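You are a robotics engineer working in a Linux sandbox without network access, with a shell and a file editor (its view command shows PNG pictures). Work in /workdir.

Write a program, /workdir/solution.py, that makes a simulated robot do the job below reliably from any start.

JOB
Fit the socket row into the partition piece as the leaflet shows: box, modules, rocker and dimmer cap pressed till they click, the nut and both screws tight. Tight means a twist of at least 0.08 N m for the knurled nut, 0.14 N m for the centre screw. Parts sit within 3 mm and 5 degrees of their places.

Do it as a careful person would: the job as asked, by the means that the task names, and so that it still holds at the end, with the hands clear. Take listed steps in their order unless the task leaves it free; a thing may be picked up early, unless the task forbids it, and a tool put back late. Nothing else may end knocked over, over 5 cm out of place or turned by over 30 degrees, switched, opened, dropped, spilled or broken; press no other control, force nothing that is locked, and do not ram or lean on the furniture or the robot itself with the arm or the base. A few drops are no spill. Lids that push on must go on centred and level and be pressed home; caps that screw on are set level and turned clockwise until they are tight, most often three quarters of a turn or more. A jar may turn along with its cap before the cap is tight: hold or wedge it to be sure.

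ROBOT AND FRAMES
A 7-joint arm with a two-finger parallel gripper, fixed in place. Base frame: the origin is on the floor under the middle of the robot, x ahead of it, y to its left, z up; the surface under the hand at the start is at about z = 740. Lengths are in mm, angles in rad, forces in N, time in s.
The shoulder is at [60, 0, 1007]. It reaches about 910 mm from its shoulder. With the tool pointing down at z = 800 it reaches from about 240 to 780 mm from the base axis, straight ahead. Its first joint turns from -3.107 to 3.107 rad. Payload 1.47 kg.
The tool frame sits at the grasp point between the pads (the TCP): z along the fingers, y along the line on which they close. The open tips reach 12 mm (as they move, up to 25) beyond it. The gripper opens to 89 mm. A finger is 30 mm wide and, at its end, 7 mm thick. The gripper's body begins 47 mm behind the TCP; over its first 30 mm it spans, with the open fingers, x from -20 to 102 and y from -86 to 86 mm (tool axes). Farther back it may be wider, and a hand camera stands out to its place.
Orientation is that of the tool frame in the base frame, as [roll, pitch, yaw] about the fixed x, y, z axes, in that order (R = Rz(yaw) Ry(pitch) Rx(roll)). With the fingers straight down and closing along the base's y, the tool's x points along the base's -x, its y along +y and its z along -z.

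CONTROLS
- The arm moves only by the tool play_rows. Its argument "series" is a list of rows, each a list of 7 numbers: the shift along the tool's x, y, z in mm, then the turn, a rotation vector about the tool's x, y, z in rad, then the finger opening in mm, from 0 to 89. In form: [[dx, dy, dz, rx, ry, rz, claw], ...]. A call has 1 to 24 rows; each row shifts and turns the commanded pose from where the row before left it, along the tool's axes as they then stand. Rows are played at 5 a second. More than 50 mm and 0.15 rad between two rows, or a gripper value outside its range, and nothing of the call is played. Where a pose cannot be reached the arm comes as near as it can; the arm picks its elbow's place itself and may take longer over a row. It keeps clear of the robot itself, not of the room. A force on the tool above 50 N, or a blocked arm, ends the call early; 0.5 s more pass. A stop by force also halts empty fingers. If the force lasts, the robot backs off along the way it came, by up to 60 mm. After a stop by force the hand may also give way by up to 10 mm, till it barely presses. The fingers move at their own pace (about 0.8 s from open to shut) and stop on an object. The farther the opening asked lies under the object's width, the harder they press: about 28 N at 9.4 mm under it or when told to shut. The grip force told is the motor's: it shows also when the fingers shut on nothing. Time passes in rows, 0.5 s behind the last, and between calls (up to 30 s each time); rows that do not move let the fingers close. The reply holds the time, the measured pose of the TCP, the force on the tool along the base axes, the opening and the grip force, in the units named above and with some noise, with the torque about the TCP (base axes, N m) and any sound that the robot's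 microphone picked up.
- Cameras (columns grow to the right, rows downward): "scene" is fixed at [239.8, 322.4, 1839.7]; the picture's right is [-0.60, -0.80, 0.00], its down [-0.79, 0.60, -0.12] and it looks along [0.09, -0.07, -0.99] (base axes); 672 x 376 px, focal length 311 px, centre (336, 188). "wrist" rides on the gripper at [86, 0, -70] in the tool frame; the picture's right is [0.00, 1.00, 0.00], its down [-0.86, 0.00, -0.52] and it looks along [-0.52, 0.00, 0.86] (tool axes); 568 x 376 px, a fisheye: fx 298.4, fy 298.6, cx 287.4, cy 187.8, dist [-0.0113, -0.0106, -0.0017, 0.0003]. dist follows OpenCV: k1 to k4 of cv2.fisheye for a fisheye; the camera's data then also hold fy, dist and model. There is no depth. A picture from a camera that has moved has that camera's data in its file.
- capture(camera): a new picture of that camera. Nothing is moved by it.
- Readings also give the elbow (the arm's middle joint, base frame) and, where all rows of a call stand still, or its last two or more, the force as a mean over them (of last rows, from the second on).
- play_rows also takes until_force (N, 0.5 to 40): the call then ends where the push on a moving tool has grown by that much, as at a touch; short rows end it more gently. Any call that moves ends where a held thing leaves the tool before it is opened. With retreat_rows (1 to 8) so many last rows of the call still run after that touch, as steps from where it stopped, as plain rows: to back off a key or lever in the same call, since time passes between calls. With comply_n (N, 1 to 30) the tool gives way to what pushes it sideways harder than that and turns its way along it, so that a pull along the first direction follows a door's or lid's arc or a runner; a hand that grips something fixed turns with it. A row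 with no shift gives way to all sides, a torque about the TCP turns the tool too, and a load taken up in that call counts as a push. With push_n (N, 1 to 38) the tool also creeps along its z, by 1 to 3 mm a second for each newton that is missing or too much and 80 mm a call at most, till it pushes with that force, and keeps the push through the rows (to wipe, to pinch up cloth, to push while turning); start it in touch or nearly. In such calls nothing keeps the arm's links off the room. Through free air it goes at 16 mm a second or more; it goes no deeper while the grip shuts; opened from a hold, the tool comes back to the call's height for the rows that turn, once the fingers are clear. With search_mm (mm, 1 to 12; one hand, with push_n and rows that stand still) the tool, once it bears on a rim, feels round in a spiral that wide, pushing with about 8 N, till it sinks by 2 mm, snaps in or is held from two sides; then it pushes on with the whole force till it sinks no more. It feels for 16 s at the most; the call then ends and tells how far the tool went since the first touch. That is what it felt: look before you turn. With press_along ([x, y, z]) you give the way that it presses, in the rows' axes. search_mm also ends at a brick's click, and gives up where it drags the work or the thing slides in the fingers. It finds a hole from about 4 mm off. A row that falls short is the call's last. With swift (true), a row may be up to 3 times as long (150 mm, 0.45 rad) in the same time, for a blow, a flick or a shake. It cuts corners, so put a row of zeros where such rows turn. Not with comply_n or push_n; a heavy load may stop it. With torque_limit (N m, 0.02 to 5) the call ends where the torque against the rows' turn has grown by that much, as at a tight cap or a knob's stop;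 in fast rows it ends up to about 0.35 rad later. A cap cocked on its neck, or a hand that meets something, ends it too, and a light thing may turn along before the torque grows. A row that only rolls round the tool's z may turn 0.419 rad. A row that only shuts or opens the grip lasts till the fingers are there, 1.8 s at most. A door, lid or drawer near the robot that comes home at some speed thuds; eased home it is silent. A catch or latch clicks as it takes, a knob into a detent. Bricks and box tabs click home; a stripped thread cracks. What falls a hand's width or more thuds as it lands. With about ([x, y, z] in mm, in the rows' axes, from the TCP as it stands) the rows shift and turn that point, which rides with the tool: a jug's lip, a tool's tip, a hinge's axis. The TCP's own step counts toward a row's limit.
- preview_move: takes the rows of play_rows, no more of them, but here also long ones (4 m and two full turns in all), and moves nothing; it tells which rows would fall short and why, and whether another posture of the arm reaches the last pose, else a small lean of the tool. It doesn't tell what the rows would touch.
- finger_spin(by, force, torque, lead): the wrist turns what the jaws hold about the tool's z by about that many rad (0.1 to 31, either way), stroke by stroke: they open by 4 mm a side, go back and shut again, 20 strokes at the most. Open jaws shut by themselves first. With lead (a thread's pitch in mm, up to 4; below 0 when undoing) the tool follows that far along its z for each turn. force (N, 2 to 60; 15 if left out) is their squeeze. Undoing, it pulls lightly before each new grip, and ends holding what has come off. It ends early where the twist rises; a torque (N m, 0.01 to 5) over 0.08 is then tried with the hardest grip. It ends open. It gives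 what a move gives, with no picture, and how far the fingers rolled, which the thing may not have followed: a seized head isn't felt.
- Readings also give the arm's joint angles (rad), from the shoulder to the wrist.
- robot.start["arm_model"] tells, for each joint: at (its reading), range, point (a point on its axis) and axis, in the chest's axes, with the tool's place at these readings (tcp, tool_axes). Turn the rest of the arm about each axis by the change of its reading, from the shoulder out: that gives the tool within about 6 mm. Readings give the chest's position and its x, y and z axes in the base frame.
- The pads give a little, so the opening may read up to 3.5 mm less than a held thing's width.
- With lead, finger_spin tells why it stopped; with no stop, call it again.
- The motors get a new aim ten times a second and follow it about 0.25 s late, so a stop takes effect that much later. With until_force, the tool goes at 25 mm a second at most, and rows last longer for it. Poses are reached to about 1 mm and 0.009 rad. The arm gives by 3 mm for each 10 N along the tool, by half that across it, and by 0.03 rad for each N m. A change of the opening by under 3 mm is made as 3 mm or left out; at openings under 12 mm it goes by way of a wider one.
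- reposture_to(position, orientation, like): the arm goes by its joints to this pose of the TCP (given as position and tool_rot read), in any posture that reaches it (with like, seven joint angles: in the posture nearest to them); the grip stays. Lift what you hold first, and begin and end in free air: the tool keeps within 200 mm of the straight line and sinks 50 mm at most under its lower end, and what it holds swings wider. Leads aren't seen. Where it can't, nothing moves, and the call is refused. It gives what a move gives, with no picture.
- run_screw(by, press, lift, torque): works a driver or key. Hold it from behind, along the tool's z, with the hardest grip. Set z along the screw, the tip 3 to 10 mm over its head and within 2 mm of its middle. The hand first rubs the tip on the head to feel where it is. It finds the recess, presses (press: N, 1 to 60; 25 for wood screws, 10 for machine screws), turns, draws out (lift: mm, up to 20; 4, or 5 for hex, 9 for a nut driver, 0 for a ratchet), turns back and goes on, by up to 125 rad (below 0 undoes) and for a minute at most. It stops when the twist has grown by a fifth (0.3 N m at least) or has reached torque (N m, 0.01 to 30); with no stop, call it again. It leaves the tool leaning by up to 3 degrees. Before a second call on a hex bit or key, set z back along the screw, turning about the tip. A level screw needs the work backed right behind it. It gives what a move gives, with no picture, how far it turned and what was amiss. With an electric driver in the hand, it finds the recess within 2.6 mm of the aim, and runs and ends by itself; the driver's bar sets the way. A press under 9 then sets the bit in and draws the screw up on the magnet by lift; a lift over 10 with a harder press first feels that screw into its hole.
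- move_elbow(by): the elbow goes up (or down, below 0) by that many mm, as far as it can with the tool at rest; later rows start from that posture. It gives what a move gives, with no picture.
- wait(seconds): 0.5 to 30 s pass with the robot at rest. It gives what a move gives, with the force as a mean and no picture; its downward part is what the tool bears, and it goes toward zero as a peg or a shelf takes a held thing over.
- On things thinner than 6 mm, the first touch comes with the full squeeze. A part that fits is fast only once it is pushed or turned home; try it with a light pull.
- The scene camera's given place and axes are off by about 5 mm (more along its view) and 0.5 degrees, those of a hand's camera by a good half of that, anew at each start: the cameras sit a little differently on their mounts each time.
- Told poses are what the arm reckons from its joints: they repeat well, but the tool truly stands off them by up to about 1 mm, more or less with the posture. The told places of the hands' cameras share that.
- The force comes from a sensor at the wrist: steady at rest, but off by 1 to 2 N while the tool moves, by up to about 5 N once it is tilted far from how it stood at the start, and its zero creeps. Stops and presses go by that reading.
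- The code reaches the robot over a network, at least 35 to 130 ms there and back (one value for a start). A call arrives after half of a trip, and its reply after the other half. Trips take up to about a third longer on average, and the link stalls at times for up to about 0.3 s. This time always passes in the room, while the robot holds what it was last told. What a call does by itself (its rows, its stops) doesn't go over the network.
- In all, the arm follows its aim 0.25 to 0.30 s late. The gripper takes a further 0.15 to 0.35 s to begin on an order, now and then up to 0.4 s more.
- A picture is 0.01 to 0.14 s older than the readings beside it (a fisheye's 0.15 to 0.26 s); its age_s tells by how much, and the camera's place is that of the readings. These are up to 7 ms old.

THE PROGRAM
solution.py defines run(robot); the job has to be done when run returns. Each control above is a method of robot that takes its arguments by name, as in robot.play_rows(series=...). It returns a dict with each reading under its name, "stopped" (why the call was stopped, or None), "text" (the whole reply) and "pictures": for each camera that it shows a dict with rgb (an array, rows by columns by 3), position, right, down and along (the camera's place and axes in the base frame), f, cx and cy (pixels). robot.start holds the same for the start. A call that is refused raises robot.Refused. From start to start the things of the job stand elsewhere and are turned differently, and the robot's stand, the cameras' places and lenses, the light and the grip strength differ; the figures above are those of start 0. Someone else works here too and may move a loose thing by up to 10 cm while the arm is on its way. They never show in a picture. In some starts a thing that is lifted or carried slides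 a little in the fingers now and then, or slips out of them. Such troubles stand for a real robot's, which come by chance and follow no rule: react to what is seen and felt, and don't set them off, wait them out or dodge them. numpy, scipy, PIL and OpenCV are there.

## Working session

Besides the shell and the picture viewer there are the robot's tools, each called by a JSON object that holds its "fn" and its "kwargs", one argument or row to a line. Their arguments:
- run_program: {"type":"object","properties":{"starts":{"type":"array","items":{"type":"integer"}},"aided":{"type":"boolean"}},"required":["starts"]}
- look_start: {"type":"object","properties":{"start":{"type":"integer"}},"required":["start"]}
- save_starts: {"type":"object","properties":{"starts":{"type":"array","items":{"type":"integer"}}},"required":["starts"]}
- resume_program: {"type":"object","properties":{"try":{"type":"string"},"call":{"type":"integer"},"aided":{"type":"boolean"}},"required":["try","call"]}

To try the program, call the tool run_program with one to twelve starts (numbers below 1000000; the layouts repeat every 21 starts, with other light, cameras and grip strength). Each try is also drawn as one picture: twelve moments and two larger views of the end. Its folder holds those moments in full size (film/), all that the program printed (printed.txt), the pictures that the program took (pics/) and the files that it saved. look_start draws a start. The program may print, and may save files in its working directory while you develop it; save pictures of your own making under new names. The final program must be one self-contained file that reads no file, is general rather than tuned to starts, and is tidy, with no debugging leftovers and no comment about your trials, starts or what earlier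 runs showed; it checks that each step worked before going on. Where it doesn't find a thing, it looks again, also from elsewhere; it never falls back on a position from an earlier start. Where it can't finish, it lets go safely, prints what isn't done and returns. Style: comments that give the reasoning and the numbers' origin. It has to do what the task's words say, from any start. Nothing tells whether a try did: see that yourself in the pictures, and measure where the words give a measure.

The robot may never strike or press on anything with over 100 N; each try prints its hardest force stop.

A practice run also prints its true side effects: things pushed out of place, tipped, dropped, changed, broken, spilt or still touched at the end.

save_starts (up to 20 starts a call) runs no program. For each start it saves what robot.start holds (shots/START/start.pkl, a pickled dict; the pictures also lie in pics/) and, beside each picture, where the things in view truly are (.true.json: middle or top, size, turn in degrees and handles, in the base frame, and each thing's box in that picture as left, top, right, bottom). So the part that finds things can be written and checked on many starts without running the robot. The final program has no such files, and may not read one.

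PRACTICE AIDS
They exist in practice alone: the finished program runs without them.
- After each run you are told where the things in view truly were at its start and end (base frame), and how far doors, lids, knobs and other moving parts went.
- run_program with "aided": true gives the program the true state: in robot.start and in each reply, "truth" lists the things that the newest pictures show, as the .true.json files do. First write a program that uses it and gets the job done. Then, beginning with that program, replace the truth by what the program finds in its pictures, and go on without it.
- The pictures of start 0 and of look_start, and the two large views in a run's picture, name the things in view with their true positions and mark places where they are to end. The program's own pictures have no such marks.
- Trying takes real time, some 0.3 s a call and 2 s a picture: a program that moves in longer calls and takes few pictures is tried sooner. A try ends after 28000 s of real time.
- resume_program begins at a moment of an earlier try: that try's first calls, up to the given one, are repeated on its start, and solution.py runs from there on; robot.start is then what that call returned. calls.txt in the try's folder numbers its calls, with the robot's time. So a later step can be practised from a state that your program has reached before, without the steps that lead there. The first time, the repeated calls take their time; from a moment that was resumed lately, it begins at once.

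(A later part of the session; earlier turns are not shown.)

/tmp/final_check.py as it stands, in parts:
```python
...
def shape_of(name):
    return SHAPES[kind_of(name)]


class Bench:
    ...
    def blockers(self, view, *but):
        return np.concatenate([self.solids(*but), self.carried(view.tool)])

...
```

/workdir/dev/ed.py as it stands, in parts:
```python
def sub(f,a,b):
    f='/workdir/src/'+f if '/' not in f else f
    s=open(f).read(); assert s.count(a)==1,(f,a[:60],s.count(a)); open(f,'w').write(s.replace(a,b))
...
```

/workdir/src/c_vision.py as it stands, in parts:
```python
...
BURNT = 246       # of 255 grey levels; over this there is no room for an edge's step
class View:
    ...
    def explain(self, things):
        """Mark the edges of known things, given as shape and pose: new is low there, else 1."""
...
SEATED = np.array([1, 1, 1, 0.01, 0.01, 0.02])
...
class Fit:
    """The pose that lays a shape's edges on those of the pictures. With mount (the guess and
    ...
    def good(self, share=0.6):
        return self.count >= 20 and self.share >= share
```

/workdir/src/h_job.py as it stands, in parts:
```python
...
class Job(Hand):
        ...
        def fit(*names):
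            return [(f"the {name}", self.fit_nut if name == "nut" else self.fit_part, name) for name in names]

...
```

```bash
cd /workdir && cat dev/final.py && cat dev/trace.py
```

```text
# builds the final solution.py from src/, without the development lines
import glob,re,ast,sys
out=[]
head='''"""Fits the four-way socket row into the partition piece, in the leaflet's order.

The parts are found by their edges and colours in wrist pictures, and measured again in the fingers.
They are lowered by touch, pressed till they are heard to click, and turned till the twist is reached.
A step that fails is tried again after what has moved or fallen has been looked for.
"""

'''
for f in sorted(glob.glob('/workdir/src/*.py')):
    L=open(f).read().split('\n')
    if L[-1]=='': L.pop()
    for l in L:
        if re.match(r'\s*(say|trace|trace_fit|keep)\(',l) or "say('at'" in l: continue
        out.append(l)
s=head+'\n'.join(out)+'\n'
old='''                try:
                    self.recover()
                    break
                except FAULTS as error:
'''
assert old in s
s=s.replace(old,'''                with suppress(*FAULTS):
                    self.recover()
                    break
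''')
old=s[s.index('    def where(self):'):s.index('    def ease(self')]
s=s.replace(old,'')
assert 'self.where' not in s
ast.parse(s)
open(sys.argv[1] if len(sys.argv)>1 else '/workdir/solution.py','w').write(s)
import pickle as _pk, re as _re, os as _os
np.set_printoptions(precision=2, suppress=True, linewidth=200)
_LOG = open('trace.txt', 'w') if _os.path.basename(_os.getcwd()) not in ('dev', 'workdir', 'src') else open(_os.devnull, 'w')
_N = [0]
_VIEWS = []
_DRAW = [True]
def say(*a):
    print(*a, file=_LOG, flush=True)
def _short(t):
    t=t.replace('the force on the tool changed by as much as was asked; the commanded pose now lies on the row\'s line, as far along as the tool got','FORCE')
    return _re.sub(r'mean force: \[.*?\]','',t)[:400]
def trace(arm, control, arguments):
    _N[0] += 1
    r = arm.reply
    extra = [l for l in r['text'].split('\n') if not _re.match(r'(time_s|position|tool_rot|contact_force|moment|width|grasp_force|joint|elbow|chest)', l)]
    opt = {k: v for k, v in arguments.items() if k not in ('series','position','like','orientation')}
    say('  #%d' % _N[0], control if control != 'play_rows' else 'rows%d' % len(arguments['series']), opt or '', 't', r['time_s'], r['position'], 'F', r['contact_force'], 'w', r['width'], r['grasp_force'], 'j3 %.2f' % r['joint angles'][2], _short(' | '.join(extra)))
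_FITS = [0]
def trace_fit(fit, shape, views, seen):
    if not _DRAW[0] or len(views) > 1 or __import__("sys")._getframe(2).f_code.co_name in ("check_round","squared","<genexpr>"): return
    _FITS[0] += 1
    v = views[0]; shown, pixels, normal, found = seen[0]
    im = cv2.resize(v.data['rgb'][..., ::-1], None, fx=2, fy=2, interpolation=cv2.INTER_CUBIC)
    P = v.project(apply(fit.pose, shape.edges[shown, :3]))
    for q, p, n, f in zip(P, pixels, normal, found):
        ok = f > 4 and abs((q - p) @ n) < 0.8
        cv2.circle(im, tuple(int(k) for k in (q + .5) * 2), 1, (0, 255, 0) if ok else (255, 0, 255), -1)
    name = [k for k, s in [*SHAPES.items(), *HELD.items()] if s is shape or s.tumbled is shape][:1]
    cv2.imwrite('fit%03d_%s.jpg' % (_FITS[0], name[0].replace(' ', '_') if name else 'x'), im)
    say('   fit', _FITS[0], name, fit.pose[:3, 3], turn_of(fit.pose) / DEG, 'share %.2f n %d str %.2f' % (fit.share, fit.count, fit.strength))
def keep(view, tag, truth=None):
    _N[0] += 1
    _VIEWS.append(dict(pic=view.data, tool=view.tool, opening=getattr(view, 'opening', 0), camera=view.camera, tag=tag, call=_N[0], truth=truth))
    say('  #%d' % _N[0], 'capture', len(_VIEWS) - 1, tag)
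def dump(**more):
    _pk.dump(dict(views=_VIEWS, **more), open('views.pkl', 'wb'))
```

```bash
cd /workdir && cat src/h_job.py
```

```text
# ---------------------------------------------------------------- the job

class Seat:
    """Where a part ends: place in the row and height of its foot over the bench. Coming down it
    can first touch at entry over that; under inside it is past every rim and can be pressed."""

    def __init__(self, x, z, entry, inside, clicks=False):
        self.pose, self.entry, self.inside, self.clicks = pose((x, 0, z)), entry, inside, clicks


SEATS = {
    "box": Seat(0, 18, 47, 43, True),
    "power module": Seat(PLACES[0], 38, 30, 2.6, True), "data module": Seat(PLACES[1], 38, 30, 2.6, True),
    "switch module": Seat(PLACES[2], 38, 30, 2.6, True), "dimmer module": Seat(PLACES[3], 38, 30, 2.6, True),
    "frame": Seat(0, 63, 37, 1.7),
    "socket cover": Seat(PLACES[0], 70, 8, 2), "data cover": Seat(PLACES[1], 70, 8, 2),
    "rocker": Seat(PLACES[2], 70, 10, 2.5, True), "dimmer cover": Seat(PLACES[3], 70, 30, 3.4),
    "nut": Seat(PLACES[3], 79, 21, 12), "cap": Seat(PLACES[3], 80, 20, 10, True)}

FLOOR = 70 + COVER_FLOOR          # where a screw enters its cover, over the bench
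STANDING = FLOOR + 7.6            # the top of a screw that stands on its thread


class Job(Hand):

    def __init__(self, robot):
        super().__init__(robot)
        self.rest, self.untwisted = np.zeros(3), 0.     # the force and twist told in free air, just over a seat
        self.tight = set()                              # the places in the row whose screws are tight
        self.fetched_out = set()                        # the parts that lay under the opening
        self.threaded = None                            # where the nut is to end, once it is on its thread

    def where(self):
        """The held part's pose in the partition's frame."""
        return inv(self.at["partition"]) @ self.arm.pose @ self.in_hand

    def ease(self, T, *rises):
        """A pose of the tool is the easier, the more room the arm has and the farther its joints are from their ends."""
        if not self.reachable(T, *rises):
            return -np.inf
        q = self.chain.solve(T)
        return min(0, clearance(self.links(q), self.solids()) - 10) - abs(q[6]) - abs(q[3] - 1.8)

    def easiest(self, targets, *rises):
        """Of poses for the held part in the partition's frame."""
        return max(targets, key=lambda target: self.ease(self.at["partition"] @ target @ inv(self.in_hand), *rises))

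    def line_up(self, target, rise):
        """Hover over a target and give the held part's pose for it. Part and partition are
        measured in one picture, so the errors of arm and camera drop out."""
        partition = self.at["partition"]
        self.travel(raised(partition @ target @ inv(self.in_hand), rise))
        view = self.snap()
        if not self.still_held(view):
            raise Trouble(f"the {self.held} has shifted in the fingers")
        fit = Fit(SHAPES["partition"], partition, [view], np.array([1, 1, 0.05, 0.001, 0.001, 0.005]), 4.,
                  self.blockers(view, "partition"))
        return (fit.pose if fit.good() else partition) @ target

    def lower(self, T, entry, inside):
        """Bring the tool down toward T. Where the part lands on a rim, one corner after the other is led in."""
        arm = self.arm
        arm.line(raised(T, entry + 4), until_force=8)
        self.rest = arm.force
        for corner in ((1, 1), (-1, -1), (1, -1), (-1, 1), (1, 1), None):
            arm.line(raised(T, -3), step=2, until_force=5)
            say('landed', arm.pose[2, 3] - T[2, 3], self.where()[:3, 3])
            if arm.pose[2, 3] < T[2, 3] + inside:
                return True
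            if corner and self.lead_in(raised(T, arm.pose[2, 3] - T[2, 3]), *corner):
                T = pose((*(arm.aim - T)[:2, 3], 0)) @ T
        return False

    def lead_in(self, landed, x, y):
        """The arm is placed no better than the half mm of play that the parts have. So a part is
        tipped till one corner hangs 2 mm low, and slid along its diagonal with 5 N on it (2.7 mm of the
        arm's give): that corner is caught by the opening and guides the rest. Gives whether it sank in."""
        arm, shape, foot = self.arm, shape_of(self.held), landed @ self.in_hand
        tipped = 2 * np.array([-y / max(shape.width, COVER), x / max(shape.length, COVER), 0])
        start = foot @ pose((-1.8 * x, -1.8 * y, 0), tipped) @ inv(self.in_hand)
        arm.play([raised(arm.aim, 3), raised(start, 3), raised(start, -2.7)], still=1)
        # What goes over something is caught on the way back.
        for way in (1, 1, 1, 1, 1, -1, -1, -1, -1):
            arm.shift(foot[:3, :3] @ (0.9 * way * x, 0.9 * way * y, 0) + 0.07 * (arm.force - self.rest) * (1, 1, 0), still=1)
            sunk = (foot - arm.pose @ self.in_hand)[2, 3] > 1.2
            say('led', x, y, (inv(foot) @ arm.pose @ self.in_hand)[:3, 3], arm.force - self.rest)
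            if sunk:
                now = (arm.pose @ self.in_hand - foot)[:3, 3] + 0.1 * (arm.force - self.rest) * (1, 1, 0)
                arm.line(pose(now) @ landed, still=1)
                return True
        arm.play([raised(arm.aim, 5), raised(landed, 3)])
        return False

    def raise_grip(self, name, place):
        """Fingers that reach down to a cover's foot keep it out of the frame. Turned by 10
        degrees it rests on the frame by its corners, and there it is gripped anew, higher up."""
        arm = self.arm
        rise = HIGH_GRIP[name] - apply(inv(self.in_hand), (0, 0, tip(arm.width)))[2]
        if rise < 1:
            return
        if not self.lower(place @ flat(0, 0, 0, 10 * DEG) @ inv(self.in_hand), SEATS[name].entry, FRAME_TOP - LEDGE + 2):
            raise Trouble(f"the {name} does not come down on the frame")
        lying = arm.pose @ self.in_hand
        arm.grip(arm.width + 8)
        arm.lift(rise)
        arm.grip(0)
        self.in_hand = inv(arm.pose) @ lying
        arm.lift(5)
        arm.line(raised(place @ inv(self.in_hand), FRAME_TOP - LEDGE + 5))
        self.still_held(self.snap())

    def drop_in(self, name, place):
        """Fingers round a module's plate get no deeper than the board; it falls the last 12 mm
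        between the box's walls."""
        arm, T = self.arm, place @ inv(self.in_hand)
        arm.line(raised(T, 40), until_force=8)
        self.rest = arm.force
        depth = max(1.5, self.level + BOARD + 1 - lowest(T @ fingers(arm.width)))
        arm.line(raised(T, depth), step=3, until_force=5, still=1)
        say('landed', arm.pose[2, 3] - T[2, 3], self.where()[:3, 3])
        self.let_go(2)
        self.at[name] = place

    def dropped_in(self, name, place):
        """Whether a part that slipped over its seat lies in it. An empty seat may show much the
        same outline, so the colour has to agree too."""
        arm, shape = self.arm, shape_of(name)
        if name not in self.last or name == "nut" or norm((self.last[name] - place)[:2, 3]) > 50:
            return False
        hovers = [raised(place @ flat(0, 0, 0, heading * DEG) @ DOWN, shape.height + HOVER) for heading in ALONG]
        arm.grip(89)
        self.travel(max(hovers, key=self.ease))
        view = self.snap().meter(self.at["partition"])
        fit = Fit(shape, place, [view], SEATED, 3., self.solids())
        say('dropped in?', fit.share, Survey([view], place, (9, 9)).off_colour(shape, place))
        return fit.good(0.8) and Survey([view], place, (9, 9)).off_colour(shape, place) < 0.6

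    def set_in(self, name):
        """Fetch a part and lower it into its seat. Gives the pose that it is to have."""
        seat = SEATS[name]
        if self.dropped_in(name, self.at["partition"] @ seat.pose):
            del self.last[name]
            return self.at["partition"] @ seat.pose
        self.fetch(name)
        turns = range(0, 360, 15 if name in ("nut", "cap") else 180)
        target = self.easiest([seat.pose @ flat(0, 0, 0, turn * DEG) for turn in turns], -3, seat.entry + 45)
        for _ in range(3):
            place = self.line_up(target, seat.entry + 45)
            if "module" in name and self.gripped > BLOCK + 10:
                self.drop_in(name, place)
                return place
            if name in HIGH_GRIP:
                self.raise_grip(name, place)
            T = place @ inv(self.in_hand)
            if self.lower(T, min(seat.entry, self.arm.pose[2, 3] - T[2, 3] - 4), seat.inside) and self.still_held(self.snap()):
                off = (self.arm.pose @ self.in_hand - place)[:3, 3]
                say('seated off', name, off)
                if off[2] < seat.inside + 0.5 and norm(off[:2]) < 3:
                    return place
            self.arm.line(raised(T, seat.entry + 45), step=10)
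        raise Trouble(f"the {name} does not go into its place")

    def press_home(self, name):
        """Press on a part's top with the fingertips, unless it stands too high to be in its guides.
        On the dimmer module they come down beside the bush and shut on it; open, they would splay."""
        arm, opening, part = self.arm, 20 * (name == "dimmer module"), self.at[name]
        top = RIM - 3 if name == "box" else BLOCK_TOP if opening else shape_of(name).height
        T = flat(*part[:2, 3], part[2, 3] + top + tip(opening), yaw_of(arm.aim)) @ DOWN
        arm.line(raised(T, 25), step=10)
        if name == "box":
            # Across the divider, which would else get between the fingers.
            T = T @ flat(0, 0, 0, -np.sign(arm.joints[6]) * np.pi / 2)
            arm.line(raised(T, 25))
        arm.grip(opening)
        self.rest = arm.force
        arm.line(raised(T, -8), step=2, until_force=5)
        say('touched', arm.pose[2, 3] - T[2, 3])
        if arm.pose[2, 3] < T[2, 3] + SEATS[name].inside + 2:
            arm.grip(0)
            arm.press(self.rest)
            arm.grip(opening)

    def views_of(self, place):
        """A picture from where the hand is, then some from other sides, which glare spoils differently."""
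        yield self.snap()
        for aside in ((0, -80, 0), (0, 80, 0), (-80, 0, 0), (80, 0, 0)):
            yield from self.look_at([apply(place, aside)], place[2, 3] - self.level + 230)

    def leave(self, name, place):
        """Rise from a fitted part and see that it stays, within the task's 3 mm and 5 degrees."""
        arm = self.arm
        arm.lift(HOVER)
        arm.grip(89)
        for view in self.views_of(place):
            fit = Fit(shape_of(name), place, [view], SEATED, 5., self.blockers(view, name))
            if fit.good():
                break
        off = inv(place) @ fit.pose
        say(name, 'off its place', off[:3, 3], turn_of(off) / DEG, fit.share)
        self.at[name], snapped, arm.heard = fit.pose, arm.snapped, ""
        if not fit.good():
            self.lose(name)
            raise Trouble(f"the {name} is not seen in its place")
        if norm(off[:3, 3]) > 3 or norm(turn_of(off)) > 5 * DEG:
            raise Trouble(f"the {name} sits askew")
        if SEATS[name].clicks and not snapped:
            raise Trouble(f"the {name} does not click")
        self.at[name] = place
        self.fitted.add(name)

    def fit_part(self, name):
        arm, clicks = self.arm, SEATS[name].clicks
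        # After a trouble, a part that has clicked already is left where it is.
        place = self.at["partition"] @ SEATS[name].pose if arm.snapped and name in self.at else self.set_in(name)
        if self.held:
            if clicks:
                arm.press(self.rest)
            self.let_go(3)
        # It may have been let fall, or have slid in the fingers before it clicked.
        if clicks and not arm.snapped:
            self.at[name] = place
            self.press_home(name)
        self.leave(name, place)

    def round_nut(self):
        """The tool's pose with the fingertips 3 mm over the cover, where the pads reach the nut at any height of its thread."""
        return raised(flat(*self.threaded[:3, 3], yaw_of(self.arm.aim)), 3 + tip(21)) @ DOWN

    def fit_nut(self, name):
        """The nut takes six turns of 1 mm. Once on its thread it is not picked up again, for that would draw the module out."""
        arm = self.arm
        if self.threaded is None:
            self.threaded = self.set_in(name)
        else:
            arm.grip(31)
            self.travel(raised(self.round_nut(), HOVER))
            arm.line(self.round_nut(), step=5, until_force=4)
        self.at[name], self.held = self.threaded, None
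        self.last.pop(name, None)
        # With each stroke the hand wanders by up to 1 mm, so it is set back after three of them.
        for _ in range(10):
            stopped = arm.call("finger_spin", by=7.8, force=15, torque=0.14, lead=1.)
            arm.resync()
            say('spun', self.where()[:3, 3])
            # The fingers end 8 mm wider than what they have turned: the nut's 21 mm, or else the bush.
            tight = "torque asked for" in (stopped or "") and arm.width > 25
            arm.grip(35)
            if tight:
                return self.leave(name, self.threaded)
            arm.line(self.round_nut(), step=2, until_force=4)
        raise Trouble("the nut does not get tight")

    def peck(self, T):
        """Find a screw's hole by straight pecks on a widening spiral. Dragged sideways the
        screw would tilt in the pads, and a tilted screw jams in its thread."""
        arm, centre, height, through = self.arm, T, 10., False
        arm.line(raised(T, height + 2), until_force=8)
        for count in range(45):
            radius = 0.7 if through else 0.4 * np.sqrt(count)
            aim = pose((radius * np.cos(2.4 * count), radius * np.sin(2.4 * count), 0)) @ centre
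            arm.play([raised(arm.aim, 1.5)] * 2 + [raised(aim, height + 1.5)], still=1)
            arm.line(raised(aim, -2), step=1, until_force=3)
            height = arm.pose[2, 3] - T[2, 3]
            say('pecked', height, self.where()[:3, 3], arm.reply["moment"])
            if height < 1.7:
                return
            # Under the cover's 3 mm floor comes the module's hole; the cover slides to meet it.
            if height < 5 and not through:
                centre = pose((*(arm.pose - T)[:2, 3], 0)) @ T
            through = height < 5
        raise Trouble("the screw does not go into its hole")

    def stand_screw(self, name, x):
        """The hand is pitched nearly level so that the screw hangs upright. Pointing along the
        row, the fingers pass over the data cover's blocks and can set it 6 mm deep."""
        arm = self.arm
        self.fetch(name)
        seat = self.at["partition"] @ pose((x, 0, FLOOR - 6)) @ inv(SCREW_TIP)
        self.travel(raised(seat @ inv(self.in_hand), 55))
        self.peck(seat @ inv(self.in_hand))
        self.let_go(3)
        arm.lift(50)
        head = apply(self.at["partition"], (x, 0, STANDING - 1))
        view = self.look(head, 230)
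        # The log of green / blue is about 1 on the brass head and under 0.2 on either cover.
        if view:
            _, green, blue = np.median(view.sample(view.project(head + circle(5.5, 0)[:, :3])[None])[0], 0) + 12
            say('standing', np.log(green / blue))
            if np.log(green / blue) < 0.4:
                self.lose(name)
                raise Trouble(f"the {name} does not stand in its hole")
        self.fitted.add(name)

    def aim_bit(self, x):
        """The tool's pose that sets the driver's tip on a standing screw. A touch on the board in front
        of the frame tells just how far the tip stands out. The picture gives that to 1 mm, so if the
        two differ by 2 mm, the driver has slid in the fingers in between."""
        arm = self.arm
        target = self.easiest([flat(x, 0, STANDING - BIT, turn * DEG) for turn in range(0, 360, 30)], -10, 30)
        for _ in range(3):
            T = self.line_up(target, 30) @ inv(self.in_hand)
            board = pose(self.at["partition"][:3, :3] @ (0, -57, BOARD - STANDING)) @ T
            arm.line(raised(board, 30 + STANDING - BOARD))
            if not arm.line(raised(board, 5), step=5, until_force=4):
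                arm.line(raised(board, -8), step=1, until_force=3)
            longer = arm.pose[2, 3] - board[2, 3]
            say('board touch', longer)
            arm.lift(15 + STANDING - BOARD)
            if abs(longer) < 2:
                break
        return raised(T, longer)

    def feel_recess(self, T):
        """Touch down on a widening ring till the bit stands in a screw's recess. There the tip is 2 mm under
        the top of a standing head, 4.8 mm once the screw is driven; beside the head it is 5.7 mm under it or more."""
        arm = self.arm
        arm.line(raised(T, 15))
        for aside in [(0, 0)] + [(r * np.cos(a), r * np.sin(a)) for r in (2, 3.6) for a in np.arange(6) * np.pi / 3 + r]:
            aim = pose((*aside, 0)) @ T
            arm.line(raised(aim, 5), step=5, until_force=4, still=1)
            # The arm's aim is coarse in angle, which counts at the end of the long driver.
            aim = pose((*((aim - arm.pose) @ self.in_hand)[:2, 3], 0)) @ aim
            self.rest, self.untwisted = arm.force, arm.twist
            arm.line(raised(aim, -6), step=1, until_force=3)
            say('bit touch', aside, self.where()[:3, 3], arm.pose[2, 3] - T[2, 3])
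            if -5.3 < arm.pose[2, 3] - T[2, 3] < -1.1:
                return True
            arm.lift(8, step=3)
        return False

    def drive_screw(self, x):
        """The driver runs while it is pushed on, till its clutch clicks. That slips at 0.5 N m
        or more, well over the 0.14 N m that is asked for."""
        arm = self.arm
        for _ in range(3):
            if self.feel_recess(self.aim_bit(x)):
                arm.heard = ""
                for _ in range(5):
                    arm.play([], still=8, **arm.bearing_down(13))
                    if "click" in arm.heard:
                        break
                say('driven', arm.twist - self.untwisted, self.where()[:3, 3], 'click' in arm.heard)
                if arm.twist - self.untwisted > 0.25:
                    self.tight.add(x)
                self.draw_bit()
            arm.lift(25, step=3, until_force=8)
            if x in self.tight:
                return
        raise Trouble("a screw does not get tight")

    def draw_bit(self):
        """The clutch leaves the bit wedged in the screw, and a pull of 5 N may undo a module. So the
        hand pulls with 3 N only and gives way to the twist, rocking a little, till the bit is out."""
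        arm, low = self.arm, self.arm.pose[2, 3]
        for count in range(25):
            axis = (arm.aim @ self.in_hand)[:3, 3]
            give = (arm.force - self.rest + 3 * UP) * (0.15, 0.15, 0.3)
            turn = 0.09 * (arm.twist - self.untwisted) + 0.015 * (-1) ** count
            arm.line(pose(axis + give, (0, 0, turn)) @ pose(-axis) @ arm.aim, still=2)
            say('drawn', arm.pose[2, 3] - low, arm.force - self.rest, round(arm.twist - self.untwisted, 2), round(yaw_of(arm.pose), 3))
            if arm.pose[2, 3] > low + 3:
                return arm.resync()
        raise Trouble("the bit sticks in its screw")

    def tighten_screws(self):
        self.fetch("driver")
        for x in PLACES[1::-1]:
            if x not in self.tight:
                self.drive_screw(x)
        self.put_driver_back()

    def clear_opening(self):
        """What lies under the opening would be shut in by the box. One part may be in the way of another."""
        for name in sorted((*PARTS, *SCREWS), key=lambda name: -shape_of(name).height) * 2:
            if name in self.at and self.in_opening(name):
                self.fetched_out.add(name)
                self.attempt(lambda: (self.take(name), self.set_down()), tries=2)
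        # One that has been lost sight of may still be in there.
        for name in (*self.fetched_out, "box"):
            self.account_for(name)
        if any(self.in_opening(name) for name in (*PARTS, *SCREWS) if name in self.at):
            raise Trouble("a part lies under the opening")

    def attempt(self, step, *arguments, tries=4):
        """Try a step till it works. Gives None then, else the last trouble."""
        self.arm.heard = ""
        for _ in range(tries):
            try:
                step(*arguments)
                return None
            except FAULTS as error:
                trouble = error
                say('TROUBLE', trouble); print('TROUBLE', trouble); save(self, 'trouble%d' % _N[0])
            for _ in range(3):
                try:
                    self.recover()
                    break
                except FAULTS as error:
                    say('TROUBLE in recover', error); print('TROUBLE in recover', error)
            else:
                break
        return trouble

    def steps(self):
        """The leaflet's steps in its order."""
        def fit(*names):
            return [(f"the {name}", self.fit_nut if name == "nut" else self.fit_part, name) for name in names]

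        return [("finding the parts", self.explore), ("clearing the opening", self.clear_opening),
                *fit("box", "power module", "data module", "switch module", "dimmer module", "frame",
                     "socket cover", "data cover"),
                ("the data cover's screw", self.stand_screw, SCREWS[0], PLACES[1]),
                ("the socket cover's screw", self.stand_screw, SCREWS[1], PLACES[0]),
                ("tightening the screws", self.tighten_screws), *fit("rocker", "dimmer cover", "nut", "cap")]
```

```bash
cd /workdir && cat src/c_vision.py src/z_run.py dev/aid.py
```

```text
# ---------------------------------------------------------------- pictures

BURNT = 246       # of 255 grey levels; over this there is no room for an edge's step


class View:
    """A picture and its camera. mount is the error of the told camera pose, in its own axes."""

    def __init__(self, picture, tool=None, opening=0., on_tool=None):
        self.data, self.tool, self.opening = picture, tool, opening
        self.rgb = cv2.GaussianBlur(picture["rgb"].astype(np.float32), (0, 0), 0.6)
        axes = np.array([picture["right"], picture["down"], picture["along"]]).T
        self.told = self.camera = pose(picture["position"], Rotation.from_matrix(axes).as_rotvec())
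        if on_tool is not None:
            self.told = self.camera = tool @ on_tool
        self.fingers = [] if tool is None else tool @ fingers(opening)
        self.explain(())

    def mounted(self, mount):
        self.camera = self.told @ mount
        return self

    @property
    def eye(self):
        return self.camera[:3, 3]

    def project(self, points):
        data = self.data
        x, y, z = np.moveaxis((points - self.eye) @ self.camera[:3, :3], -1, 0)
        if "dist" in data:
            radius = np.hypot(x, y) + 1e-9
            angle = np.arctan2(radius, z)
            scale = angle * np.polyval([*data["dist"][::-1], 1], angle ** 2) / radius
        else:
            scale = 1 / np.maximum(z, 1e-3)
        return np.stack([data["f"] * scale * x + data["cx"], data.get("fy", data["f"]) * scale * y + data["cy"]], -1)

    def ground(self, pixels, height):
        """The points at that height which these pixels show."""
        data = self.data
        xy = (np.asarray(pixels, float) - (data["cx"], data["cy"])) / (data["f"], data.get("fy", data["f"]))
        radius = np.linalg.norm(xy, axis=-1, keepdims=True) + 1e-9
        angle = radius if "dist" in data else np.arctan(radius)
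        for _ in range(5 * ("dist" in data)):
            angle = radius / np.polyval([*data["dist"][::-1], 1], angle ** 2)
        ray = np.concatenate([xy / radius * np.sin(angle), np.cos(angle)], -1) @ self.camera[:3, :3].T
        return self.eye + ray * (height - self.eye[2]) / np.minimum(ray[..., 2:], -1e-3)

    def inside(self, pixels):
        """Within the picture, and within the fisheye's round field, which ends at 315 px."""
        height, width = self.rgb.shape[:2]
        u, v = pixels[..., 0], pixels[..., 1]
        good = (u > 4) & (u < width - 5) & (v > 4) & (v < height - 5)
        if "dist" in self.data:
            good &= (np.hypot(u - self.data["cx"], v - self.data["cy"]) < 305) & (v < height - 16)
        return good

    def sample(self, pixels, image=None):
        pixels = pixels.astype(np.float32)
        return cv2.remap(self.rgb if image is None else image, pixels[..., 0], pixels[..., 1], cv2.INTER_CUBIC).clip(0)

    def clear(self, solids):
        """A mask of the pixels that show neither the fingers nor these solids."""
        mask = self.inside(np.moveaxis(np.indices(self.rgb.shape[:2])[::-1], 0, -1)).astype(np.float32)
        for solid in (*self.fingers, *solids):
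            # A fisheye bends long edges, so long solids are drawn piece by piece.
            counts = np.ceil(np.linalg.norm(solid[:3, :3], axis=0) / 25).astype(int)
            lattice = np.stack(np.meshgrid(*(np.linspace(-1, 1, n + 1) for n in counts), indexing="ij"), -1)
            pixels = np.clip(self.project(apply(solid, lattice)), -2000, 2000).astype(np.int32)
            for i, j, k in np.ndindex(*counts):
                cv2.fillConvexPoly(mask, cv2.convexHull(pixels[i:i + 2, j:j + 2, k:k + 2].reshape(-1, 2)), 0)
        return cv2.erode(mask, np.ones((3, 3)))

    def explain(self, things):
        """Mark the edges of known things, given as shape and pose: new is low there, else 1."""
        self.new = np.ones(self.rgb.shape[:2], np.float32)
        solids = [T @ shape.solids for shape, T in things]
        for shape, T in things:
            edges = apply_edges(T, shape.tumbled.edges)
            edges = edges[~hidden(self.eye, edges[:, :3], np.concatenate(solids), -0.4)]
            ends = self.project(edges[:, None, :3] + edges[:, None, 3:6] * [[-3], [3]])
            cv2.polylines(self.new, np.round(ends.clip(-2000, 2000)).astype(np.int32), False, 0.25, 3)

    def new_at(self, pixels):
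        rows, columns = pixels[:, ::-1].round().astype(int).clip(0, np.array(self.new.shape) - 1).T
        return self.new[rows, columns]

    def meter(self, partition):
        """Take the bench's colour, which is most of what lies round the partition."""
        points = apply(partition, np.mgrid[-380:400:10, -200:200:10, 0:1].reshape(3, -1).T)
        colours = self.sample(self.project(points)[None])[0, self.sees(points, partition @ SHAPES["partition"].solids)]
        self.wood = np.median(colours, 0) if len(colours) else np.ones(3)
        for _ in range(3 * (len(colours) > 20)):
            off = np.linalg.norm(tone(colours, self.wood) * (1, 1, 0.3), axis=1)
            self.wood = np.median(colours[off <= np.median(off)], 0)
        return self

    def sees(self, points, blockers=()):
        return (self.inside(self.project(points)) & ~hidden(self.eye, points, self.fingers, 1.5)
                & ~hidden(self.eye, points, blockers, 0.5))

    def edges(self, shape, T, reach, blockers):
        """Look for the shape's edges within reach pixels of where pose T puts them. Gives the
        samples that should show, and the edge's pixel, normal and step in grey levels at each."""
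        points = apply(T, shape.edges[:, :3])
        pixels = self.project(points)
        along = self.project(points + shape.edges[:, 3:6] @ T[:3, :3].T) - pixels
        along /= np.linalg.norm(along, axis=1)[:, None] + 1e-9
        normal = along[:, ::-1] * [-1, 1]
        shown = self.sees(points, blockers) & shape.showing(T, self.eye)
        # A side face seen almost edge-on puts a second edge right next to the one sought.
        drop = shape.edges[:, 6]
        side = ((self.project(points - np.abs(drop[:, None]) * T[:3, 2]) - pixels) * normal).sum(1)
        shown &= np.where(drop < 0, side < -2, (side < 0.4) | (side > 3.5))
        # No edge can show where the picture is burnt out on both sides of it.
        shown &= self.sample(pixels[:, None] + normal[:, None] * [[-3], [0], [3]]).min((1, 2)) < BURNT
        if not shown.any():
            return shown, pixels[shown], normal[shown], np.zeros(0)
        pixels, along, normal = pixels[shown], along[shown], normal[shown]
        offsets = np.arange(-reach - 0.75, reach + 0.76, 0.25)
        line = pixels[:, None] + offsets[:, None] * normal[:, None]
        profile = sum(self.sample(line + k * along[:, None]) for k in (-1, 0, 1)) / 3
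        slope = np.linalg.norm(profile[:, 4:] - profile[:, :-4], axis=2)
        before, here, after, offsets = slope[:, :-2], slope[:, 1:-1], slope[:, 2:], offsets[3:-3]
        # Of the peaks the nearest fairly strong one is taken, so strength counts by its root.
        merit = ((here >= before) & (here > after)) * np.sqrt(here) * np.exp(-0.5 * (offsets / reach) ** 2)
        best = np.arange(len(pixels)), merit.argmax(1)
        a, b, c = before[best], here[best], after[best]
        offset = offsets[best[1]] + 0.125 * np.clip((a - c) / np.minimum(a - 2 * b + c, -1e-6), -1, 1)
        return shown, pixels + offset[:, None] * normal, normal, (merit[best] > 0) * b


def settle(residuals, x, spread, pixel):
    """Robust least squares: residuals in pixels, x drawn toward 0 as far as spread says."""
    for _ in range(4):
        r = residuals(x)
        J = np.stack([(residuals(x + step) - r) / 1e-3 for step in np.diag(spread * 1e-3)], 1)
        # Neighbouring samples share their errors, so four of them count as one.
        weight = 0.25 / (pixel ** 2 + r ** 2)
        x = x - spread * np.linalg.solve(J.T @ (J * weight[:, None]) + np.eye(len(x)), J.T @ (weight * r) + x / spread)
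    return x


# How far a pose may be from its guess: x, y, z in mm and turns about them in rad.
LYING = np.array([15, 15, 0.7, 0.002, 0.002, 0.3])
SEATED = np.array([1, 1, 1, 0.01, 0.01, 0.02])
TUMBLED = np.array([5, 5, 8, 0.2, 0.2, 0.15])
# Between the pads, in the tool's frame: as it was gripped, after it has sagged, and after it has slid any way.
GRIPPED = np.array([1.5, 1.5, 0.4, 0.003, 0.005, 0.008])
SAGGED = np.array([0.3, 0.2, 2, 0.003, 0.02, 0.004])
SLID = np.array([2, 1, 3, 0.005, 0.05, 0.008])
MOUNT = np.array([2.5, 2.5, 5, 0.005, 0.005, 0.005])


class Fit:
    """The pose that lays a shape's edges on those of the pictures. With mount (the guess and
    its spread) the camera's mount is fitted along with it. share is the part of the edges that
    should show and were found within a pixel; strength counts faint ones less, since grain gives them too."""

    def __init__(self, shape, guess, views, spread=LYING, reach=6., blockers=(), mount=None, about=None):
        shape = shape if upright(guess) else shape.tumbled
        about = pose(apply(guess, (0, 0, shape.height))) if about is None else about

        def place(x):
            if mount:
                self.mount = mount[0] @ pose(x[6:9], x[9:])
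                for view in views:
                    view.mounted(self.mount)
            return about @ pose(x[:3], x[3:6]) @ inv(about) @ guess

        def residuals(x):
            points = apply(place(x), shape.edges[:, :3])
            return np.concatenate([((view.project(points[shown]) - pixels) * normal).sum(1)[step > 4]
                                   for view, (shown, pixels, normal, step) in zip(views, seen)])

        spread = np.r_[spread, mount[1] if mount else []]
        if shape.round and upright(guess) and spread[5] > 0.1:
            spread[5] = 1e-4        # a round part shows no turn
        x = np.zeros(len(spread))
        for reach in (reach, max(2., reach * 0.7), max(2., reach * 0.45), 2., 1.5):
            seen = [view.edges(shape, place(x), reach, blockers) for view in views]
            x = settle(residuals, x, spread, reach / 5)
        r = np.abs(residuals(x))
        self.pose, self.count = place(x), sum(shown.sum() for shown, *_ in seen)
        self.share = (r < shape.slack).sum() / max(self.count, 1)
        worth = np.concatenate([(step / (step + 10) * view.new_at(pixels))[step > 4]
                                for view, (_, pixels, _, step) in zip(views, seen)])
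        self.strength = (worth / (1 + (r / shape.slack) ** 4)).sum() / max(self.count, 1)
        trace_fit(self, shape, views, seen)

    def good(self, share=0.6):
        return self.count >= 20 and self.share >= share


def run(robot):
    job = Job(robot)
    steps = job.steps()
    for index, (_, *step) in enumerate(steps):
        trouble = job.attempt(*step)
        if trouble:
            job.give_up()
            print(f"Stopped: {trouble}. Not done: {', '.join(what for what, *_ in steps[index:])}.")
            return
    print("The socket row is fitted.")
NAMES={'cavity box':'box','four-way frame':'frame','switch rocker':'rocker','knurled nut':'nut','dimmer cap':'cap','electric cross screwdriver':'driver','socket row leaflet':'leaflet','tool block':'tool block'}
def aided_world(b):
    import sys,pickle,glob
    T0={t['name']:t['centre'] for t in b.robot.start['truth']}
    def miss(i):
        L={t['name']:t['centre'] for t in pickle.load(open('/workdir/dev/truth.pkl','rb'))[i]}
        return np.median([norm(np.array(L[n])-T0[n]) for n in T0 if n in L])
    layout=min(range(20),key=miss); say('layout',layout)
    f=[x for x in glob.glob('/workdir/runs/0*_start%d/log.pkl'%layout) if x.split('/')[3][:3] in('009','010','011')][0]
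    L=pickle.load(open(f,'rb')); x=pickle.load(open('/workdir/dev/part.pkl','rb'))[layout]
    b.at['partition']=flat(x[0],x[1],740,x[3]/100); S=[]
    for e in L['log']:
        for t in e['truth']:
            n=NAMES.get(t['name'],t['name'])
            if n=='centre screw':
                if not any(np.allclose(t['centre'],u['centre'],atol=3) for u in S): S.append(t)
            elif n in SHAPES:
                b.at[n]=flat(*t['centre'][:2],740,t['yaw']*DEG)
                if n=='leaflet': b.at[n]=b.at[n]@pose((0,-96,0))
    for n in('driver','tool block'): b.at[n]=b.at['partition']@pose((-440,100,0))
    for i,t in enumerate(S): b.at['screw %d'%(i+1)]=flat(*t['centre'][:2],740,t['yaw']*DEG+np.pi)@pose((4.5,0,0))
def save(b,tag):
    d={k:v for k,v in b.__dict__.items() if k not in('robot','arm','chain','grip','rng')}
    _pk.dump((d,b.chain.__dict__,b.arm.aim,b.arm.opening,_N[0]),open('state_%s.pkl'%tag.replace(' ','_'),'wb')); say('== saved',tag,'at call',_N[0])
def restore(cls,robot,run,tag):
    import glob
    d,ch,aim,opening,n=_pk.load(open(glob.glob('/workdir/runs/%s*/state_%s.pkl'%(run,tag.replace(' ','_')))[0],'rb'))
    b=cls.__new__(cls); b.__dict__.update(d); b.robot=robot; b.chain=Chain.__new__(Chain); b.chain.__dict__.update(ch)
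    a=b.arm=Arm.__new__(Arm); a.robot,a.chain,a.reply,a.heard,a.aim,a.opening,a.slipped=robot,b.chain,robot.start,'',aim,opening,False; _N[0]=n
    return b
```

```bash
cd /workdir && cat dev/ed.py && python3 - <<'E'
import sys; sys.path.insert(0,'dev')
from ed import *
sub('src/c_vision.py','''BURNT = 246       # of 255 grey levels; over this there is no room for an edge's step


''','')
sub('src/c_vision.py','''        self.explain(())

    def mounted''','''        self.burnt = np.inf
        self.explain(())

    def excuse_glare(self):
        """Ask for no edges where both sides are over 250 of the 255 grey levels. Only for a part whose
        place is known: in a search, any corner of the white leaflet would then pass for a white part."""
        self.burnt = 250
        return self

    def mounted''')
sub('src/c_vision.py','''        # No edge can show where the picture is burnt out on both sides of it.
''','')
sub('src/c_vision.py','.min((1, 2)) < BURNT','.min((1, 2)) < self.burnt')
sub('src/h_job.py','''            fit = Fit(shape_of(name), place, [view], SEATED, 5., self.blockers(view, name))
            if fit.good():''','''            fit = Fit(shape_of(name), place, [view.excuse_glare()], SEATED, 5., self.blockers(view, name))
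            if fit.good():''')
E
diff src/c_vision.py src_070/c_vision.py; cat src/a_arm.py
```

```text
def sub(f,a,b):
    f='/workdir/src/'+f if '/' not in f else f
    s=open(f).read(); assert s.count(a)==1,(f,a[:60],s.count(a)); open(f,'w').write(s.replace(a,b))
def between_(f,a,b,new):
    """replace from the start of a up to (not including) b; b None = end of file"""
    f='/workdir/src/'+f if '/' not in f else f
    s=open(f).read(); assert s.count(a)==1,(f,a,s.count(a)); i=s.index(a); j=s.index(b,i+1) if b else len(s); open(f,'w').write(s[:i]+new+s[j:])
16d15
<         self.burnt = np.inf
19,24d17
<     def excuse_glare(self):
<         """Ask for no edges where both sides are over 250 of the 255 grey levels. Only for a part whose
<         place is known: in a search, any corner of the white leaflet would then pass for a white part."""
<         self.burnt = 250
<         return self
< 
121d113
<         shown &= self.sample(pixels[:, None] + normal[:, None] * [[-3], [0], [3]]).min((1, 2)) < self.burnt
import heapq
from contextlib import suppress
from copy import copy
from functools import lru_cache
from itertools import islice, product

import cv2
import numpy as np
from scipy.fft import fft2, ifft2
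from scipy.optimize import minimize
from scipy.spatial.transform import Rotation

UP = np.array([0., 0., 1.])
DEG = np.pi / 180


class Trouble(Exception):
    """A step did not work; whoever catches it tries again or gives up."""


class Refusal(Trouble):
    """The robot did not take a call."""


# On a useless picture a fit may fail in its arithmetic; that is met like any other trouble.
FAULTS = (Trouble, ValueError, cv2.error)


# ---------------------------------------------------------------- poses (4 x 4 matrices, mm)

def pose(p=(0, 0, 0), turn=(0, 0, 0)):
    T = np.eye(4)
    T[:3, :3] = cv2.Rodrigues(np.asarray(turn, float))[0]
    T[:3, 3] = p
    return T


def flat(x, y, z, yaw=0.):
    return pose((x, y, z), (0, 0, yaw))


def inv(T):
    out = np.eye(4)
    out[:3, :3] = T[:3, :3].T
    out[:3, 3] = -T[:3, :3].T @ T[:3, 3]
    return out


def apply(T, points):
    return np.asarray(points, float) @ T[:3, :3].T + T[:3, 3]


def turn_of(T):
    return Rotation.from_matrix(T[:3, :3]).as_rotvec()


def yaw_of(T):
    return np.arctan2(T[1, 0], T[0, 0])


def lean_of(T):
    """Angle between a pose's z and the vertical, up or down."""
    return np.arccos(min(1., abs(T[2, 2])))


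def upright(T):
    return T[2, 2] > np.cos(15 * DEG)


def raised(T, dz):
    return pose((0, 0, dz)) @ T


def wrap(angle, period=2 * np.pi):
    return (angle + period / 2) % period - period / 2


def norm(v):
    return float(np.linalg.norm(v))


def between(A, B, share):
    T = A @ pose(turn=turn_of(inv(A) @ B) * share)
    T[:3, 3] = A[:3, 3] + (B[:3, 3] - A[:3, 3]) * share
    return T


# A level pose times DOWN is the tool pointing down, its camera on the pose's +x side.
DOWN = pose(turn=(np.pi, 0, 0))


def tip(opening):
    """How far the fingertips reach beyond the TCP: they swing on links of 55 mm, which
    stand straight at an opening of 19 mm (measured by touching the bench)."""
    return 25.3 - 55 + np.sqrt(55 ** 2 - (opening / 2 - 9.5) ** 2)


# ---------------------------------------------------------------- the arm

class Chain:
    """The arm's kinematics, from the model that the robot tells at the start."""

    def __init__(self, start):
        model = start["arm_model"]
        chest = np.eye(4)
        chest[:3, :3] = np.array(start["chest axes"]).T
        chest[:3, 3] = start["chest position"]
        self.at, self.range = np.array(model["at"]), np.array(model["range"])
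        self.points = apply(chest, model["point"])
        self.axes = np.array(model["axis"]) @ chest[:3, :3].T
        self.axes /= np.linalg.norm(self.axes, axis=1)[:, None]
        self.tool = chest @ pose(model["tcp"], Rotation.from_matrix(np.array(model["tool_axes"]).T).as_rotvec())
        self.shoulder = self.points[0]

    def forward(self, q):
        """The tool's pose, and a point on each joint's axis and that axis."""
        R, t, points, axes = np.eye(3), np.zeros(3), [], []
        for point, axis, angle in zip(self.points, self.axes, q - self.at):
            points.append(R @ point + t)
            axes.append(R @ axis)
            R = R @ cv2.Rodrigues(axis * angle)[0]
            t = points[-1] - R @ point
        T = np.eye(4)
        T[:3, :3], T[:3, 3] = R, t
        return T @ self.tool, np.array(points), np.array(axes)

    def polar(self, T):
        x, y = T[:2, 3] - self.shoulder[:2]
        return np.hypot(x, y), np.arctan2(y, x)

    def solve(self, T, near=None):
        """Joints for a pose with the elbow on top (third joint at 0), or None. Margins are
        kept to the joints' ends and to the stretched arm, where it would follow badly, and the
        elbow is kept from swinging far back, where the camera's mast stands."""
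        bearing = self.polar(T)[1]
        heading = np.arctan2(T[0, 1], -T[1, 1])
        q = np.array([bearing, 0.3, 0, 1.6, 0, 1.2, wrap(bearing - heading)] if near is None else near, float)
        q[2] = 0
        free = [0, 1, 3, 4, 5, 6]
        for _ in range(30):
            now, points, axes = self.forward(q)
            error = np.r_[(T[:3, 3] - now[:3, 3]) / 300, now[:3, :3] @ turn_of(inv(now) @ T)]
            if np.abs(error).max() < 1e-3:
                q[6] = wrap(q[6])
                inside = np.all((q > self.range[:, 0] + 0.12) & (q < self.range[:, 1] - 0.12))
                return q if inside and q[3] > 0.72 and q[1] > -0.75 else None
            J = np.c_[np.cross(axes, now[:3, 3] - points) / 300, axes].T[:, free]
            step = J.T @ np.linalg.solve(J @ J.T + 1e-3 * np.eye(6), error)
            q[free] += step * min(1, 0.5 / np.abs(step).max())
        return None


class Arm:
    """Turns poses into rows. Rows count from the commanded pose, so that one is tracked."""

    def __init__(self, robot):
        self.robot, self.chain = robot, Chain(robot.start)
        self.reply, self.heard = robot.start, ""
        self.slipped = False
        self.aim, self.opening = self.pose, 89.

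    @property
    def pose(self):
        return pose(self.reply["position"], Rotation.from_euler("xyz", self.reply["tool_rot"]).as_rotvec())

    @property
    def mirrored(self):
        """Where rows take the upper arm past the upright, the first and the third joint may end half
        a turn against each other. With the second one mirrored, that is the same posture."""
        return abs(self.reply["joint angles"][2]) > np.pi / 2

    @property
    def joints(self):
        q = np.array(self.reply["joint angles"])
        if self.mirrored:
            q[:3] = wrap(q[0] + np.pi), -q[1], wrap(q[2] + np.pi)
        return q

    @property
    def width(self):
        return self.reply["width"]

    @property
    def force(self):
        return np.array(self.reply["contact_force"])

    @property
    def twist(self):
        return self.reply["moment"][2]

    @property
    def snapped(self):
        """A push fit is heard to snap as it takes and to pop if it is pulled out again."""
        return self.heard.rfind("snap") > self.heard.rfind("pop")

    def call(self, control, **arguments):
        try:
            self.reply = getattr(self.robot, control)(**arguments)
        except self.robot.Refused as refusal:
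            raise Refusal(f"{control} was refused: {refusal}")
        self.heard += "".join(line for line in self.reply["text"].splitlines() if line.startswith("heard"))
        trace(self, control, arguments)
        # Fingers that press while they stand apart give way, which is told as a slip too.
        if "left the tool" in (self.reply["stopped"] or "") and self.opening == 0:
            self.slipped = True
            raise Trouble("a thing slipped out of the fingers")
        return self.reply["stopped"]

    def resync(self):
        """After a stop the commanded pose is where the tool got to. Its turn is kept unless
        that changed, since the readings' turn is coarser than the tracked one."""
        turned = norm(turn_of(inv(self.aim) @ self.pose)) > 0.03
        self.aim = self.pose if turned else pose(self.reply["position"], turn_of(self.aim))

    def play(self, poses, still=0, **options):
        """Go through the poses, then stand for some rows. Gives the reason of a stop, if any."""
        poses = list(poses)
        poses += [poses[-1] if poses else self.aim] * still
        for first in range(0, len(poses), 24):
            rows = []
            for T in poses[first:first + 24]:
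                # The robot takes a row to 0.1 mm and 0.001 rad, so the aim is tracked that way too.
                step = inv(self.aim) @ T
                shift, turn = step[:3, 3].round(1), turn_of(step).round(3)
                rows.append([float(v) for v in (*shift, *turn, self.opening)])
                self.aim = self.aim @ pose(shift, turn)
            stopped = self.call("play_rows", series=rows, **options)
            astray = norm(self.aim[:3, 3] - self.reply["position"]) > 4.5
            if stopped or (astray and norm(self.force) < 3):
                self.resync()
            if "out of reach" in self.reply["text"] and astray:
                raise Trouble("the arm fell short of a pose")
            if stopped:
                return stopped
        return None

    def line(self, T, step=40., still=0, **options):
        move = inv(self.aim) @ T
        count = int(max(1, np.ceil(norm(move[:3, 3]) / step), np.ceil(norm(turn_of(move)) / 0.13)))
        return self.play([between(self.aim, T, (i + 1) / count) for i in range(count)], still, **options)

    def lift(self, by, step=40., **options):
        return self.line(raised(self.aim, by), step, **options)

    def shift(self, by, step=40., **options):
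        return self.line(pose(by) @ self.aim, step, **options)

    def bearing_down(self, force):
        """The options that keep a downward push through a call."""
        return {"push_n": force, "press_along": [float(v) for v in -self.aim[2, :3]]}

    def press(self, rest):
        """Push straight down, in steps, till a push fit snaps. They take up to 45 N, and at 50 N
        the robot stops by itself. The arm would push the tool outward by half as much, so the
        aim is drawn inward and follows the sideways force. rest is the force told in free air."""
        bearing = self.chain.polar(self.aim)[1]
        inward = -0.13 * np.array([np.cos(bearing), np.sin(bearing)])
        for _ in range(20):
            *aside, push = self.force - rest
            if push > 45.5 or self.snapped:
                break
            depth = min(5, (47 - push) / 2)
            if self.shift((*(inward * depth * (push > 3) + 0.12 * np.array(aside)), -depth), step=3, still=1):
                break
        # Some push is left on, since a pull of 5 N may undo the fit.
        push = (self.force - rest)[2]
        if push > 8:
            self.shift((self.reply["position"] - self.aim[:3, 3]) * (1 - 6 / push), step=3, still=1)

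    def grip(self, opening):
        self.opening = float(np.clip(opening, 0, 89))
        return self.play([], still=3)

    def swing(self, T, joints):
        """Go to a pose by the joints, which also brings the elbow back on top."""
        self.call("reposture_to", position=[float(v) for v in T[:3, 3]], like=[float(v) for v in joints],
                  orientation=[float(v) for v in Rotation.from_matrix(T[:3, :3]).as_euler("xyz")])
        self.aim = T
        if self.reply["stopped"]:
            self.resync()
            raise Trouble("the arm was stopped on its way")
```

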